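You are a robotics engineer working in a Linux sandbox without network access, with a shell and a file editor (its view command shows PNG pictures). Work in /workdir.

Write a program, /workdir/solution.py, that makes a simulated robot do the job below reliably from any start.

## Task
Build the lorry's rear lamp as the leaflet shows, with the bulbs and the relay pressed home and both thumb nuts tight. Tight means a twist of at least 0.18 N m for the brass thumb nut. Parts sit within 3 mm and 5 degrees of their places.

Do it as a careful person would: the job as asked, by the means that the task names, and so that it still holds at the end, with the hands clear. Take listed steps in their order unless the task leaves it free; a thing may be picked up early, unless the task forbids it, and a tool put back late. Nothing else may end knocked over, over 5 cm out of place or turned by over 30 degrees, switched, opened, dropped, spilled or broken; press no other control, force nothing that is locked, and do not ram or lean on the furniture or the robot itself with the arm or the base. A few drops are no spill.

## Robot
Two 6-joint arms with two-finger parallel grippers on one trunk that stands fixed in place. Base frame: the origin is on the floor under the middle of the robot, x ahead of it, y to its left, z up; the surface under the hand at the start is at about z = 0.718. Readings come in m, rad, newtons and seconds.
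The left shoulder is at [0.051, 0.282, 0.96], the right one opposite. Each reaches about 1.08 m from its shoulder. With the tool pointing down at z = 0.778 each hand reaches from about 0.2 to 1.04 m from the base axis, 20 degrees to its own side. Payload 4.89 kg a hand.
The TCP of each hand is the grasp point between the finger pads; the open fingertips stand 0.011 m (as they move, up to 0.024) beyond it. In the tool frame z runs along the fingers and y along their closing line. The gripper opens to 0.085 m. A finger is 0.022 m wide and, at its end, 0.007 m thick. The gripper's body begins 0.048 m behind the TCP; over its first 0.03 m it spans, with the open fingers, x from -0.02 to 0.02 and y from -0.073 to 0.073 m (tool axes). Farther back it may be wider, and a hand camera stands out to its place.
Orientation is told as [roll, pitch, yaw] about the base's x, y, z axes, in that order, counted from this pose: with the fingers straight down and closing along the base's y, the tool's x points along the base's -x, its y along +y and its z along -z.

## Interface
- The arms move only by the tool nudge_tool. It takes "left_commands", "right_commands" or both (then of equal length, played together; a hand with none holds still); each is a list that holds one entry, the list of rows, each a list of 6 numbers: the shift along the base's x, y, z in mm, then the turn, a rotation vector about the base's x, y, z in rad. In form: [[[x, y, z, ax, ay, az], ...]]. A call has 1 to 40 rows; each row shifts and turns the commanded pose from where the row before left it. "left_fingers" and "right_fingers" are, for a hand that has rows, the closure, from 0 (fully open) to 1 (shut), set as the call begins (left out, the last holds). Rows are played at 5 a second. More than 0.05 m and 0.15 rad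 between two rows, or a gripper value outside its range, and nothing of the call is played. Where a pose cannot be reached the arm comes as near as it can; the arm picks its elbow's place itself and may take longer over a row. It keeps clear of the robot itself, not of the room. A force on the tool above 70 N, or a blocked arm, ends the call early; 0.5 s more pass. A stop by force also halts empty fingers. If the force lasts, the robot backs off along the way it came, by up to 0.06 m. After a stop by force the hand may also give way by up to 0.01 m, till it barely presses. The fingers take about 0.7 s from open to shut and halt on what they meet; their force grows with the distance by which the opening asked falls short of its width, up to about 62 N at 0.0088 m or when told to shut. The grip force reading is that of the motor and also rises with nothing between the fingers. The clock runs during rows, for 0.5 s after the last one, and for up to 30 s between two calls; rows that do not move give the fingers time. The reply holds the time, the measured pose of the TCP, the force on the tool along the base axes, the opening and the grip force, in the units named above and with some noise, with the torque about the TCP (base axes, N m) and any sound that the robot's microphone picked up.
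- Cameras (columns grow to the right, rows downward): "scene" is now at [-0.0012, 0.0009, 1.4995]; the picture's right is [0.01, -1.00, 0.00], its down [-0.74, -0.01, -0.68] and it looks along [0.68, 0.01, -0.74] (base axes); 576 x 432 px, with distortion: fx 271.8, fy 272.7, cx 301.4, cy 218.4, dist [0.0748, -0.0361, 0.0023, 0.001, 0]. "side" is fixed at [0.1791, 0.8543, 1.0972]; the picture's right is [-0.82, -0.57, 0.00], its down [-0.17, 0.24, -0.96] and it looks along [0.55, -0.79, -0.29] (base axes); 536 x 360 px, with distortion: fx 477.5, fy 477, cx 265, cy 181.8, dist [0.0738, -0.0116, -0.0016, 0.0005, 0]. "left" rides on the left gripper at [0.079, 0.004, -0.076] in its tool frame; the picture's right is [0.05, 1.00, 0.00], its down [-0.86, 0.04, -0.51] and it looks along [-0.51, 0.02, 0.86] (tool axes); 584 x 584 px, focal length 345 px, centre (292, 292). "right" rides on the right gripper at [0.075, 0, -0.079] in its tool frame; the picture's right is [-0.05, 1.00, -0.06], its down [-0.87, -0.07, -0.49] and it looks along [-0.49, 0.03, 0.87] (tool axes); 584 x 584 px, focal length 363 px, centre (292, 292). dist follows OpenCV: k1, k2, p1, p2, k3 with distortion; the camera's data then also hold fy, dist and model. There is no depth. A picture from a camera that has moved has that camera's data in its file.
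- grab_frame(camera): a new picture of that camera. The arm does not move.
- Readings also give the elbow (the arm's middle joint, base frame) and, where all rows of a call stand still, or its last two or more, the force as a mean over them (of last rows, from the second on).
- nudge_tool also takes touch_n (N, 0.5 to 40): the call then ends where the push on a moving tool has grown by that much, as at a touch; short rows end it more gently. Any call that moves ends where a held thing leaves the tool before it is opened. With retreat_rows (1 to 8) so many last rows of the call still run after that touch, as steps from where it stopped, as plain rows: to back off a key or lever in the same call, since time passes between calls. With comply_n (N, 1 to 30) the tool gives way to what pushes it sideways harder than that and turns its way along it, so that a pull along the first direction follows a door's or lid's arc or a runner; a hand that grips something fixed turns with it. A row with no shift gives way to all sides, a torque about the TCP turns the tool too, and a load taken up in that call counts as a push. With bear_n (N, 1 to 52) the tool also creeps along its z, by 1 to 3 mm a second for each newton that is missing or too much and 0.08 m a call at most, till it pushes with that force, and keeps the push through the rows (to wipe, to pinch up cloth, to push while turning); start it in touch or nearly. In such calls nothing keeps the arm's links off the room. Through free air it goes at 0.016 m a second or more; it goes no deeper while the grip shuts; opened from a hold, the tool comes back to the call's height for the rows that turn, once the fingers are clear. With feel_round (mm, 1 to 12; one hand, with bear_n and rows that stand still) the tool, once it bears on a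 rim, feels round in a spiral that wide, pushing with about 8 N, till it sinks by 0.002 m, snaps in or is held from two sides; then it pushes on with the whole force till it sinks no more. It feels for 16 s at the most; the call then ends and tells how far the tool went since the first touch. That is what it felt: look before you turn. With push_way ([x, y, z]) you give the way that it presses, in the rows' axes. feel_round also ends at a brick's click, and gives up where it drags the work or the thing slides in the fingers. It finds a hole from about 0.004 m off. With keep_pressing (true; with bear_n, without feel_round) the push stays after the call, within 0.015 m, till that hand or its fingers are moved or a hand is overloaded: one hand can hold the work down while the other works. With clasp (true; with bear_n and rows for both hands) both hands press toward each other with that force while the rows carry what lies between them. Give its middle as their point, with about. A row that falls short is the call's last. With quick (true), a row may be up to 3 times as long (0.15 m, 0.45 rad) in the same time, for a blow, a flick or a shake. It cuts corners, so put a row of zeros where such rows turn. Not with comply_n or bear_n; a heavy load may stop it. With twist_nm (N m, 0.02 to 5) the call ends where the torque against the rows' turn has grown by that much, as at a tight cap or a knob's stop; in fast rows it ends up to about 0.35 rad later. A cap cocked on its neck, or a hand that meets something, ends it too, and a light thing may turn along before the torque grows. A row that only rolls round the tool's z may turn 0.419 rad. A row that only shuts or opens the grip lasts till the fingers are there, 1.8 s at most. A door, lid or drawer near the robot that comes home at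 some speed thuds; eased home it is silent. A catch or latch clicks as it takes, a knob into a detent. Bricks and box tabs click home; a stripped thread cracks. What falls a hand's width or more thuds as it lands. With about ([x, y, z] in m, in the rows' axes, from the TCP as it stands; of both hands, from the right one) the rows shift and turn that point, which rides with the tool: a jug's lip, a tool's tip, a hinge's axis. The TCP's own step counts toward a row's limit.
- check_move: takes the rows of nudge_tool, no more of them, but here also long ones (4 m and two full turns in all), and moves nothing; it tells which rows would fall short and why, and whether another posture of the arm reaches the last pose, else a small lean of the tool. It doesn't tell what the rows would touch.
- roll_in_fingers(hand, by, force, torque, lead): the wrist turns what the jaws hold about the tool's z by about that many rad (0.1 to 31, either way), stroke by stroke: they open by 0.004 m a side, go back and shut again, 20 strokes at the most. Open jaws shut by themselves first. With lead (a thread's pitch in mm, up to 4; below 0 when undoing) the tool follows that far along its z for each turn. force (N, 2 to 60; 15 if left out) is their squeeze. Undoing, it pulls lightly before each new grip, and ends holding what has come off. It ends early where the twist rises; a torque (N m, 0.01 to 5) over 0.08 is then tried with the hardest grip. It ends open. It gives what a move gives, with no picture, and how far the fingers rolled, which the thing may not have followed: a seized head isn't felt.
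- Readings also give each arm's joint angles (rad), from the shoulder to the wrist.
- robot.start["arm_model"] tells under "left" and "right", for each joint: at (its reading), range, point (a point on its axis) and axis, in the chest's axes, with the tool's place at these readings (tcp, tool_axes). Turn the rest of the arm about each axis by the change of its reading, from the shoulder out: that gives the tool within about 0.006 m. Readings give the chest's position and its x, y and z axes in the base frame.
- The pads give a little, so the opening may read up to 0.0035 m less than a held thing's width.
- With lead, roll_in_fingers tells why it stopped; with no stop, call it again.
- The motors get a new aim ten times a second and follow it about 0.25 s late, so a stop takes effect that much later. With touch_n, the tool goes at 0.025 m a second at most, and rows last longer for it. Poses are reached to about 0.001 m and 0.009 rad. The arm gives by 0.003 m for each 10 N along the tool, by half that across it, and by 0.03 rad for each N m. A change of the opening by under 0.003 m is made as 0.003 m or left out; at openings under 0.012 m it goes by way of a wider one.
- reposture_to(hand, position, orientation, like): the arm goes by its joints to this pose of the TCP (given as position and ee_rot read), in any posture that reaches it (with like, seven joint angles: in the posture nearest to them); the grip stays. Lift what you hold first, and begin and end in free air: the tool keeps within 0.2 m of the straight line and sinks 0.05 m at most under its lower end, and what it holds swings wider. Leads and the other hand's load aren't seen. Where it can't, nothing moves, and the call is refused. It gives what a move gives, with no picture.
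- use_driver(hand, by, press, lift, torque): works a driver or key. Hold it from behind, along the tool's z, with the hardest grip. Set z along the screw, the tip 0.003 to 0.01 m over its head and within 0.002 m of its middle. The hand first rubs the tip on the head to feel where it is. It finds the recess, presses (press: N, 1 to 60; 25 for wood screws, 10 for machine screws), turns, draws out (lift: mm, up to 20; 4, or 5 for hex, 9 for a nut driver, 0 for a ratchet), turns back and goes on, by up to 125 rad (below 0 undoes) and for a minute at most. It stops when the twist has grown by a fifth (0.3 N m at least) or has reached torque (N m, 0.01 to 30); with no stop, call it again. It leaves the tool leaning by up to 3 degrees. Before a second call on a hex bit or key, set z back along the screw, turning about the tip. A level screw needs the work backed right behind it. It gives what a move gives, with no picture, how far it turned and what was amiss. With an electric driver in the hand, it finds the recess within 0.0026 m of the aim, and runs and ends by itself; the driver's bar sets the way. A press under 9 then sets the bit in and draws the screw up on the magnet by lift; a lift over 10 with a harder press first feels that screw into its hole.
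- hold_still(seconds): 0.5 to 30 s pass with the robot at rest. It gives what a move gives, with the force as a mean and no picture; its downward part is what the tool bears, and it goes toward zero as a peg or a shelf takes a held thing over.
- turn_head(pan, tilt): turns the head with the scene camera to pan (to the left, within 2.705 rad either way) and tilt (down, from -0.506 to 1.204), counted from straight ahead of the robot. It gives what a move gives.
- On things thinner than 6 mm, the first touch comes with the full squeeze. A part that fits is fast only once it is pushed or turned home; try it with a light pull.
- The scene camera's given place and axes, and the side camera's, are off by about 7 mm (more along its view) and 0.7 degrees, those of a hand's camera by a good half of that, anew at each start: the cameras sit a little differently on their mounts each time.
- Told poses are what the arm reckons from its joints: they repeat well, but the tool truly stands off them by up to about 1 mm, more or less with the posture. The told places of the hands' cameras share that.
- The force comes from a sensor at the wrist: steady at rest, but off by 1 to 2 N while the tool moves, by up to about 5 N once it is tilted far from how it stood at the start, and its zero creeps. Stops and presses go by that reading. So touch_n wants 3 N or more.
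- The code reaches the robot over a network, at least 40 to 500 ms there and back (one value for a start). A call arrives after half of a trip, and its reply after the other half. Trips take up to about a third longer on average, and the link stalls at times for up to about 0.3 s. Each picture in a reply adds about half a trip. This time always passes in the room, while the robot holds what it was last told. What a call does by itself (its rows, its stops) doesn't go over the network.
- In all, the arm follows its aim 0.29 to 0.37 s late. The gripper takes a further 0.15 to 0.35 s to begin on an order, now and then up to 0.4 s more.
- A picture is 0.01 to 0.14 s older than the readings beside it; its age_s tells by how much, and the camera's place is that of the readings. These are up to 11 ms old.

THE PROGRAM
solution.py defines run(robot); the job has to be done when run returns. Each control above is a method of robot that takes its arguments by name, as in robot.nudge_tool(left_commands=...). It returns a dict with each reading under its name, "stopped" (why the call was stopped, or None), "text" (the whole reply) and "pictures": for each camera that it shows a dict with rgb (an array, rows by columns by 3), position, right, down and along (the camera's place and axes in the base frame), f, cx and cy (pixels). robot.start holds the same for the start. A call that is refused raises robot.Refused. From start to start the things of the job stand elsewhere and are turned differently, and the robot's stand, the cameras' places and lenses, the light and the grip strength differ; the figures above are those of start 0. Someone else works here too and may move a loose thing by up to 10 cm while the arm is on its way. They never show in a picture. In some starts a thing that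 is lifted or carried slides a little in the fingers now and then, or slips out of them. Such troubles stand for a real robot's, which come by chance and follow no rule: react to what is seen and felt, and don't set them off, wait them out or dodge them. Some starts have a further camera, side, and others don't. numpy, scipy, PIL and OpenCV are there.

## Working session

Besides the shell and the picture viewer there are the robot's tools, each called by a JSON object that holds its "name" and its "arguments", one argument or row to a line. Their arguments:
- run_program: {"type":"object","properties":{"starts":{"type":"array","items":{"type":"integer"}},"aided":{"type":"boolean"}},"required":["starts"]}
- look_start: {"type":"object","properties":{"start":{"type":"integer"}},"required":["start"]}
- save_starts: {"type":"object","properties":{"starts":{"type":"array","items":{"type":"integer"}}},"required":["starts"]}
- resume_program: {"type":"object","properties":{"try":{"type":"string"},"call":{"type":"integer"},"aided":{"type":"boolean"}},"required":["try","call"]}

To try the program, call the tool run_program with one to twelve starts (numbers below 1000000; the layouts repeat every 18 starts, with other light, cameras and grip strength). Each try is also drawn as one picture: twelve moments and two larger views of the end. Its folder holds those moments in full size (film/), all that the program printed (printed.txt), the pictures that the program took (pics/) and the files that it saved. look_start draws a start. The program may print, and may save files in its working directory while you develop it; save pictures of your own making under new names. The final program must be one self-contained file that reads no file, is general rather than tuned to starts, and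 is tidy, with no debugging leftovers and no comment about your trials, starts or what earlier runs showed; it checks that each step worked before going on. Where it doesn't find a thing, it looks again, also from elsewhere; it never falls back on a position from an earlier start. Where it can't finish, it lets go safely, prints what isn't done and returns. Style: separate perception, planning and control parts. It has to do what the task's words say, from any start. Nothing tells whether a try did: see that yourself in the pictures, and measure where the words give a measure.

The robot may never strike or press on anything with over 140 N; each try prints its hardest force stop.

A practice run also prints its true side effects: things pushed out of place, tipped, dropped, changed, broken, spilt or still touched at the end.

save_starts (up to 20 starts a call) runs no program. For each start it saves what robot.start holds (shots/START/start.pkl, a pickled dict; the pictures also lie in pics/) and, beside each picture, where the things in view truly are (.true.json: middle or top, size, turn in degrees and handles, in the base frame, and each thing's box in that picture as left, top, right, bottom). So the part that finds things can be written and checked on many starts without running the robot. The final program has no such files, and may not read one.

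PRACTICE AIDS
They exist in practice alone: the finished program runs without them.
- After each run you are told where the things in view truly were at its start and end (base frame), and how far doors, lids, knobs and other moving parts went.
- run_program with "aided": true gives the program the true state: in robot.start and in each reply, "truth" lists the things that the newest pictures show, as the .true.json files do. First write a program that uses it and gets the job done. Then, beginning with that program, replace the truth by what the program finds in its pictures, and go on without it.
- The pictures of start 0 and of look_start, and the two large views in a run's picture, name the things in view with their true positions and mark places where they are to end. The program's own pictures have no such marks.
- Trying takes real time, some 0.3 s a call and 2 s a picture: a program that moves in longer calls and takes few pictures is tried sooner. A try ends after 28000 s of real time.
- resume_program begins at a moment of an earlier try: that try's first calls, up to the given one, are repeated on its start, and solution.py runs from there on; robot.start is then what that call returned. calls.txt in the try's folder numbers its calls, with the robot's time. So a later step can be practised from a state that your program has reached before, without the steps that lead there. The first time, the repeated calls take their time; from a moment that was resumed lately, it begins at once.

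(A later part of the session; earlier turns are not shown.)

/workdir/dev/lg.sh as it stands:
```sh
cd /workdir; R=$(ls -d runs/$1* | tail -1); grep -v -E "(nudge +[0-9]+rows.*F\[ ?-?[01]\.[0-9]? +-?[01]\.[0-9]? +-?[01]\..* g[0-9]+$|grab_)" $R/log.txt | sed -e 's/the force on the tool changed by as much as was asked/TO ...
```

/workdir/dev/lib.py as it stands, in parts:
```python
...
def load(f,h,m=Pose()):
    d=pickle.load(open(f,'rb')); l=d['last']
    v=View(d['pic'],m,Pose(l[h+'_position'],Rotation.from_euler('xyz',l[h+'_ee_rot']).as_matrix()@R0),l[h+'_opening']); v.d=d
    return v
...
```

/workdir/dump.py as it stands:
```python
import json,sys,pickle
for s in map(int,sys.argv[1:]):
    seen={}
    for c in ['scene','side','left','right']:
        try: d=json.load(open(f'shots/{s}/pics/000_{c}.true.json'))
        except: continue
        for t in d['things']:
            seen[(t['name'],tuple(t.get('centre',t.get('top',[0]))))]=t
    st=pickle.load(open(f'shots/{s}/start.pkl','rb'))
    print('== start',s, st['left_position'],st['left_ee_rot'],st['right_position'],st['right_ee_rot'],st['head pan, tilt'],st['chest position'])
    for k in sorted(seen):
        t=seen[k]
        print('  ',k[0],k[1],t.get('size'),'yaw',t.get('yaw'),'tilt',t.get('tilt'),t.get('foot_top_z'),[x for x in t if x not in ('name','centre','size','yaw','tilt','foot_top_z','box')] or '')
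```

View /workdir/pics/m.png

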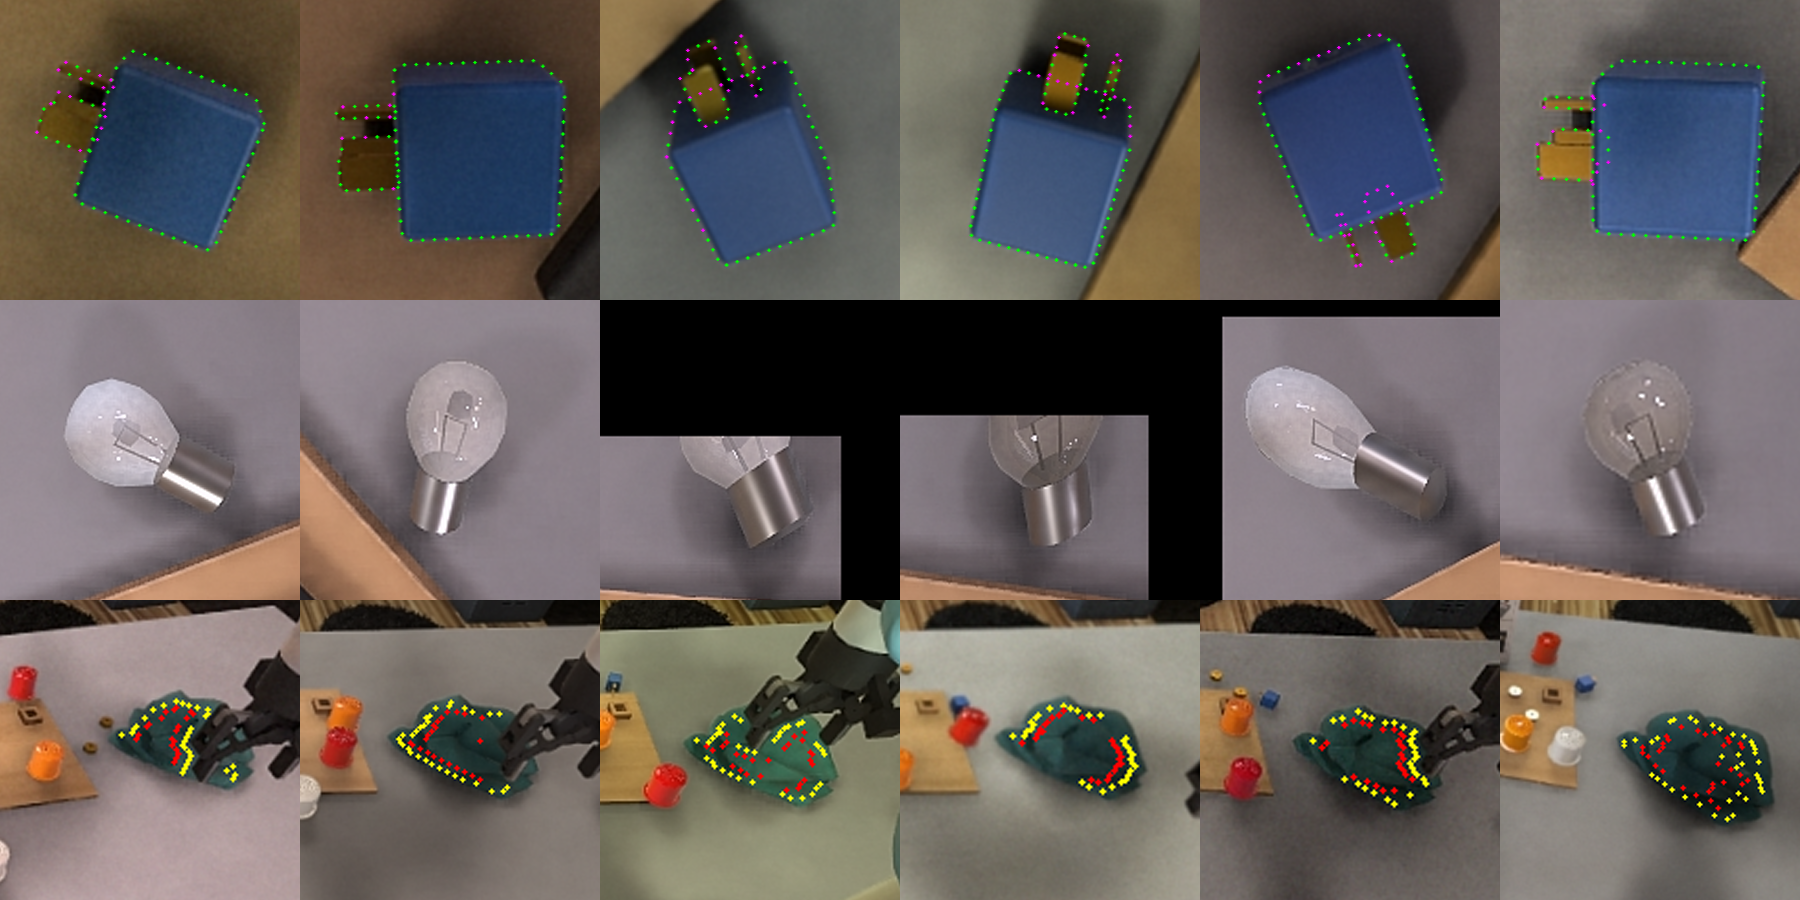

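```bash
cd /workdir && cat dev/e6.py; sh dev/lg.sh 008 220 | tail -48; python3 dump.py 9 | grep -E "bulb|housing"; python3 - <<'E'
import pickle
st=pickle.load(open('/workdir/shots/0/start.pkl','rb')); print(st['arm_model']['left']['range'])
E
python3 --version
```

```text
def find(x,h,name,g,shape,zc,yaw=0,free=None):
    g=np.array(g)
    for k in range(3):
        v1=x.view(h,g,0.22,yaw+80); t=x.true(name,g); c=np.array(t['centre'])
        if norm(c-g)<0.01: break
        g=c
    v2=x.view(h,g,0.18,yaw,pix=(0,-0.1))
    free=freedoms(0.005*np.eye(3),[0.2*EX,0.2*EY] if t['tilt']>2 else [])
    P,sc=search(shape,[Pose(c-EZ*zc*x.mm)],[v1,v2],lattice((EX,.004,.001),(EY,.004,.001)),free)
    P,sc=fit(shape,P,[v1,v2],free); log('fit',show(P),sc); x.tell(name,g)
    return P
def run(robot):
    x=X(robot,0); h=x.R; kit=x.kit; mm=x.mm
    x.park(x.L)
    for name,guess,sock,off in (('amber',(0.709, -0.231, 0.753),-80,0),('red',(0.826, -0.382, 0.749),0,1.5),('white',(0.535, -0.123, 0.745),80,3)):
        h.set_fingers(0.08)
        P=find(x,h,name,guess,kit.lens,28)
        G=grip_pose(0,0,38*mm,55*mm,0.014)
        T=P@G
        x.go(h,T.shifted(-T.z*0.05)); h.move([T],touch_n=6); h.settle()
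        h.set_fingers(55*mm-0.005)
        Q=Pose(x.at(h,sock,24,0).p+EY*off*MM)@grip_pose(np.pi/2,0,38*mm,55*mm,0.014)
        x.go(h,Q.shifted(EZ*0.065),z=0.88)
        v=h.look(); E=h.tool@G.inverse()
        F,sc=fit(kit.lens,E,[v],freedoms([0.003*h.tool.x,0.003*h.tool.z,0.0005*h.tool.y],[0.1*h.tool.y]))
        log('inhand',show(E),show(F),sc); x.tell(name,E.p)
        h.move([Q.shifted(-EZ*0.003)],stride=0.002,touch_n=5)
        log('height',(h.tool.p-Q.p)*1000)
        if h.tool.p[2]-Q.p[2]>0.004:
            h.play([REST]*2,bear_n=8,feel_round=4); h.aim=h.tool
            log('height',(h.tool.p-Q.p)*1000)
        h.set_fingers(0.066); h.shift(EZ*0.06,rest=2); h.look(); x.tell(name,Q.p)
    h.set_fingers(0.085)
    g=np.array([0.885,0.019,0.741])
    vs=[x.view(h,g,0.25,0),x.view(h,g,0.25,70)]; t=x.true('bezel',g)
    B=Pose(np.array(t['centre'])-EZ*5*mm,turn(EZ*t['yaw']*DEG))
    B,sc=fit(kit.bezel,B,vs,freedoms(0.003*np.eye(3),[0.02*EZ])); log('bezel',show(B),bearing(B.x)/DEG,sc); x.tell('bezel',g)
    G=grip_pose(np.pi,0,5*mm,72*mm,0.004)
    T=B@G
    x.go(h,T.shifted(EZ*0.04)); h.move([T],touch_n=6); h.settle(); h.set_fingers(72*mm-0.008)
    Q=x.at(h,0,24,4)@G
    x.go(h,Q.shifted(EZ*0.06),z=0.83); h.look(); x.tell('bezel',g)
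    h.move([Q.shifted(-EZ*0.003)],stride=0.002,touch_n=5); log('height',(h.tool.p-Q.p)*1000)
    if h.tool.p[2]-Q.p[2]>0.004:
        h.play([REST]*2,bear_n=8,feel_round=4); h.aim=h.tool
        log('height',(h.tool.p-Q.p)*1000)
    h.set_fingers(0.085); h.shift(EZ*0.12,rest=2); h.look(); x.tell('bezel',g)
    for guess,sx,off in (((0.831, -0.253, 0.734),146.5,0),((0.6, 0.041, 0.725),-146.5,1.5)):
        h.set_fingers(0.045)
        P=find(x,h,'nut',guess,kit.nut,7.5)
        G=grip_pose(0,0,10*mm,26*mm,0.005)
        T=P@G
        x.go(h,T.shifted(-T.z*0.03)); h.move([T],touch_n=6); h.settle()
        h.set_fingers(26*mm-0.005)
        Q=x.at(h,sx,24,14).shifted(EX*off*MM)@grip_pose(np.pi,0,10*mm,26*mm,0.005)
        x.go(h,Q.shifted(EZ*0.02))
        v=h.look(); E=h.tool@G.inverse()
        F,sc=fit(kit.nut,E,[v],freedoms([0.003*h.tool.x,0.003*h.tool.z,0.0005*h.tool.y],[0.1*h.tool.y]))
        log('inhand',show(E),show(F),sc); x.tell('nut',E.p)
        h.move([Q.shifted(-EZ*0.003)],stride=0.001,touch_n=4); log('height',(h.tool.p-Q.p)*1000)
        h.look(); x.tell('nut',E.p)
        h.play([REST]*2,bear_n=5,feel_round=3); h.aim=h.tool; log('height',(h.tool.p-Q.p)*1000)
        h.look(); x.tell('nut',E.p)
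        for k in range(8):
            r=h.call('roll_in_fingers',hand='right',by=6.28 if k<2 else 20,force=15,torque=0.3,lead=1.0); log(h.readings['text'].split('\n')[-1]); log('height',(h.tool.p-Q.p)*1000)
            h.look(); x.tell('nut',E.p)
            if r or 'twist' in h.readings['text']: break
        h.aim=h.tool; h.shift(EZ*0.08,rest=2); h.look()
        break
height [-0.38  0.91 25.75]
#65 nudge {'bear_n': 8, 'feel_round': 4} 2rows r t348 p[766. -69.1 785.1] r[ 0. -0.9 90.6] F[ 0.6 -0.1 1. ] T[ 0.12 -0.01 -0.04] op52.9 g29 {'the right tool went since the first touch': [-0.0001, -0.0044, -0.0248]} @ 2 :
height [-0.48 -3.69  1.05]
#66 nudge {'right_fingers': 0.224} 2rows r t349 p[766. -69. 785.] r[ 0. -0.8 90.6] F[ 0.1 -0.9 0.2] T[ 0.14 0.02 -0.02] op65.5 g0
TRUTH white ([0.766, -0.068, 0.768], 175.0, 0, [0.742, 0.795], 'local', array([80.25, 23.53, 28.08]))
#70 nudge {'right_fingers': 0.0} 2rows r t354 p[766. -68.9 844.7] r[ 0. -0.8 90.6] F[ 0.4 -0.4 -0.1] T[ 0.06 0.07 -0.03] op85.3 g0
bezel [884.74  18.12 736.86] z[  0.   0. 100.] -84.99621222700675 0.4341406572452733
TRUTH bezel ([0.885, 0.018, 0.741], -85.0, 0, [0.736, 0.746], 'local', array([  0.84, 156.5 ,  -0.4 ]))
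#80 nudge {'touch_n': 6} 2rows r t369 p[874. 6.6 754.8] r[-0.2 0.1 88.2] F[ 0.8 -0.4 2.7] T[ 0.07 -0.15 -0.03] op85.3 g0
#84 nudge {'right_fingers': 0.291} 2rows r t374 p[879.6 14.6 756.1] r[-0.4 -0.1 93.4] F[2.5 0.2 4.3] T[ 0.08 0.06 -0.03] op60.8 g2
#85 nudge 1rows r t375 p[879.6 14.6 756.1] r[-0.4 -0.1 93.4] F[ 2.3 -0.1 4.6] T[ 0.11 0.01 -0.05] op60.8 g2
TRUTH bezel ([0.874, 0.018, 0.737], -85.0, 9, [0.727, 0.747], 'local', array([ -0.17, 144.94,  -4.62]))
#91 nudge {'touch_n': 5} 32rows r t382 p[791.4 9.2 813.9] r[ 0. 0. 94.5] F[-0.1 0.2 0.8] T[-0.01 0.04 -0.01] op60.5 g0 @ 5 : TOUCH
height [31.49  2.05 51.18]
#92 nudge {'bear_n': 8, 'feel_round': 4} 2rows r t398 p[787.5 11. 805.8] r[ 0. 0. 92.9] F[0.3 0.8 2.6] T[ 0.09 -0.05 -0.05] op61.6 g0 {'the right tool went since the first touch': [-0.004, 0.0017, -0.0082]} @ 2 : it sank
height [27.59  3.85 43.08]
#93 nudge {'right_fingers': 0.0} 2rows r t400 p[787.6 10.9 805.8] r[ 0.2 0. 92.9] F[ 1. -0.5 1.9] T[ 0.06 0.12 -0.01] op85.7 g0
#94 nudge 1rows r t400 p[787.5 10.9 805.7] r[ 0.2 0. 92.9] F[ 0.9 -0.2 2. ] T[ 0.03 0.1 -0.02] op85.7 g0
TRUTH bezel ([0.874, 0.018, 0.737], -85.0, 9, [0.727, 0.747], 'local', array([ -0.17, 144.94,  -4.62]))
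#97 nudge {'right_fingers': 0.471} 2rows r t404 p[787.6 10.8 924.6] r[ 0. 0. 92.9] F[-0.6 -0.1 0. ] T[ 0.02 -0.08 -0.03] op45.4 g0
fit [ 830.65 -254.07  728.07] z[  0.   0. 100.] 0.5931172370910645
TRUTH nut ([0.831, -0.253, 0.734], 45.0, 0, [0.727, 0.741], 'local', array([280.64,  74.79,  -7.78]))
#107 nudge {'touch_n': 6} 1rows r t421 p[ 831.2 -253.7 756. ] r[0. 0. 0.] F[-0.1 -0.4 -0.4] T[ 0.08 0. -0.01] op45.4 g0
#111 nudge {'right_fingers': 0.769} 2rows r t426 p[ 830.3 -254.5 755.5] r[0. 0. 0.] F[ 0. -0.4 -0.6] T[ 0.06 0.01 -0.01] op23.8 g23
inhand [ 771.71 -131.12  775.37] z[ -0.4   0.1 100. ] [ 771.74 -131.67  776.6 ] z[ -0.5   1.3 100. ] 0.6416175365447998
TRUTH nut ([0.771, -0.13, 0.781], 140.0, 0, [0.774, 0.789], 'local', array([145.86,  23.07,  41.79]))
#115 nudge {'touch_n': 4} 24rows r t436 p[ 772.1 -131.5 790. ] r[-0.1 0.1 94.7] F[ 0.2 -0.6 0.1] T[ 0.05 0.05 -0.02] op23.8 g24 @ 15 : TOUCH
height [ 0.15 -0.29  6.83]
TRUTH nut ([0.772, -0.13, 0.768], 140.0, 0, [0.761, 0.775], 'local', array([145.96,  24.12,  28.08]))
#117 nudge {'bear_n': 5, 'feel_round': 3} 2rows r t441 p[ 772.3 -131.5 789.8] r[ 0.2 -0.1 95.3] F[-0.6 0.5 0.5] T[0.03 0.13 0.02] op23.8 g24 {'the right tool went since the first touch': [0.0002, 0.0, -0.0002]} @ 2 : it 
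height [ 0.35 -0.29  6.63]
TRUTH nut ([0.772, -0.13, 0.768], 140.0, 0, [0.761, 0.775], 'local', array([145.96,  24.12,  28.08]))
#119 roll_ {'by': 6.28, 'force': 15, 'torque': 0.3, 'lead': 1.0} r t462 p[ 772. -130.9 788.9] r[ -0.1 0.3 -84.4] F[ 0.1 -0.3 0.2] T[ 0.06 0.01 -0.03] op35.6 g0 {'fingers rolled': 6.283, 'strokes': 3}
strokes: 3
height [0.05 0.31 5.73]
TRUTH nut ([0.772, -0.13, 0.767], 141.0, 0, [0.76, 0.774], 'local', array([145.96,  24.12,  27.03]))
#121 roll_ {'by': 6.28, 'force': 15, 'torque': 0.3, 'lead': 1.0} r t492 p[ 771.8 -131.1 787.9] r[ 0.5 0.7 -83.6] F[-0.1 -0.2 0.2] T[ 0.03 -0.02 -0.03] op35.6 g0 {'fingers rolled': 6.283, 'strokes': 3}
strokes: 3
height [-0.15  0.11  4.73]
TRUTH nut ([0.772, -0.13, 0.766], 142.0, 0, [0.759, 0.773], 'local', array([145.96,  24.12,  25.97]))
#123 roll_ {'by': 20, 'force': 15, 'torque': 0.3, 'lead': 1.0} r t558 p[ 771.9 -130.7 787.4] r[ 0.3 0.5 -143. ] F[ 0. -0.7 -0.3] T[ 0.09 -0.01 -0.01] op35.6 g0 {'fingers rolled': 16.755, 'strokes': 6}
strokes: 6
height [-0.05  0.51  4.23]
TRUTH nut ([0.772, -0.13, 0.764], -98.0, 0, [0.757, 0.771], 'local', array([145.96,  24.12,  23.86]))
#125 roll_ {'by': 20, 'force': 15, 'torque': 0.3, 'lead': 1.0} r t626 p[ 771.1 -131. 786.5] r[ 0.5 -0.9 -15. ] F[-0.1 -0.6 0.2] T[ 0.1 -0.02 0. ] op36.4 g0 {'fingers rolled': 11.135, 'strokes': 7} the twist at the wrist 
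stopped: the twist at the wrist rose to the torque asked for
height [-0.85  0.21  3.33]
TRUTH nut ([0.772, -0.13, 0.762], -17.0, 0, [0.755, 0.769], 'local', array([145.96,  24.12,  21.75]))
   lamp bulb (0.661, 0.53, 0.728) [0.026, 0.026, 0.047] yaw 80.0 tilt 81 [0.706, 0.75] 
   lamp bulb (0.745, 0.342, 0.752) [0.026, 0.026, 0.047] yaw -78.0 tilt 0 [0.729, 0.776] 
   lamp bulb (0.804, 0.327, 0.737) [0.026, 0.026, 0.047] yaw -147.0 tilt 80 [0.717, 0.756] 
   rear lamp housing (0.692, 0.085, 0.747) [0.327, 0.131, 0.042] yaw -83.0 tilt 0 [0.726, 0.768] 
[[-2.96706, 2.96706], [-1.65806, 1.95477], [0.0, 0.0], [0.03491, 2.86234], [-1.15192, 4.76475], [-2.96706, 2.96706], [-3.05433, 3.05433]]
Python 3.13.15
```

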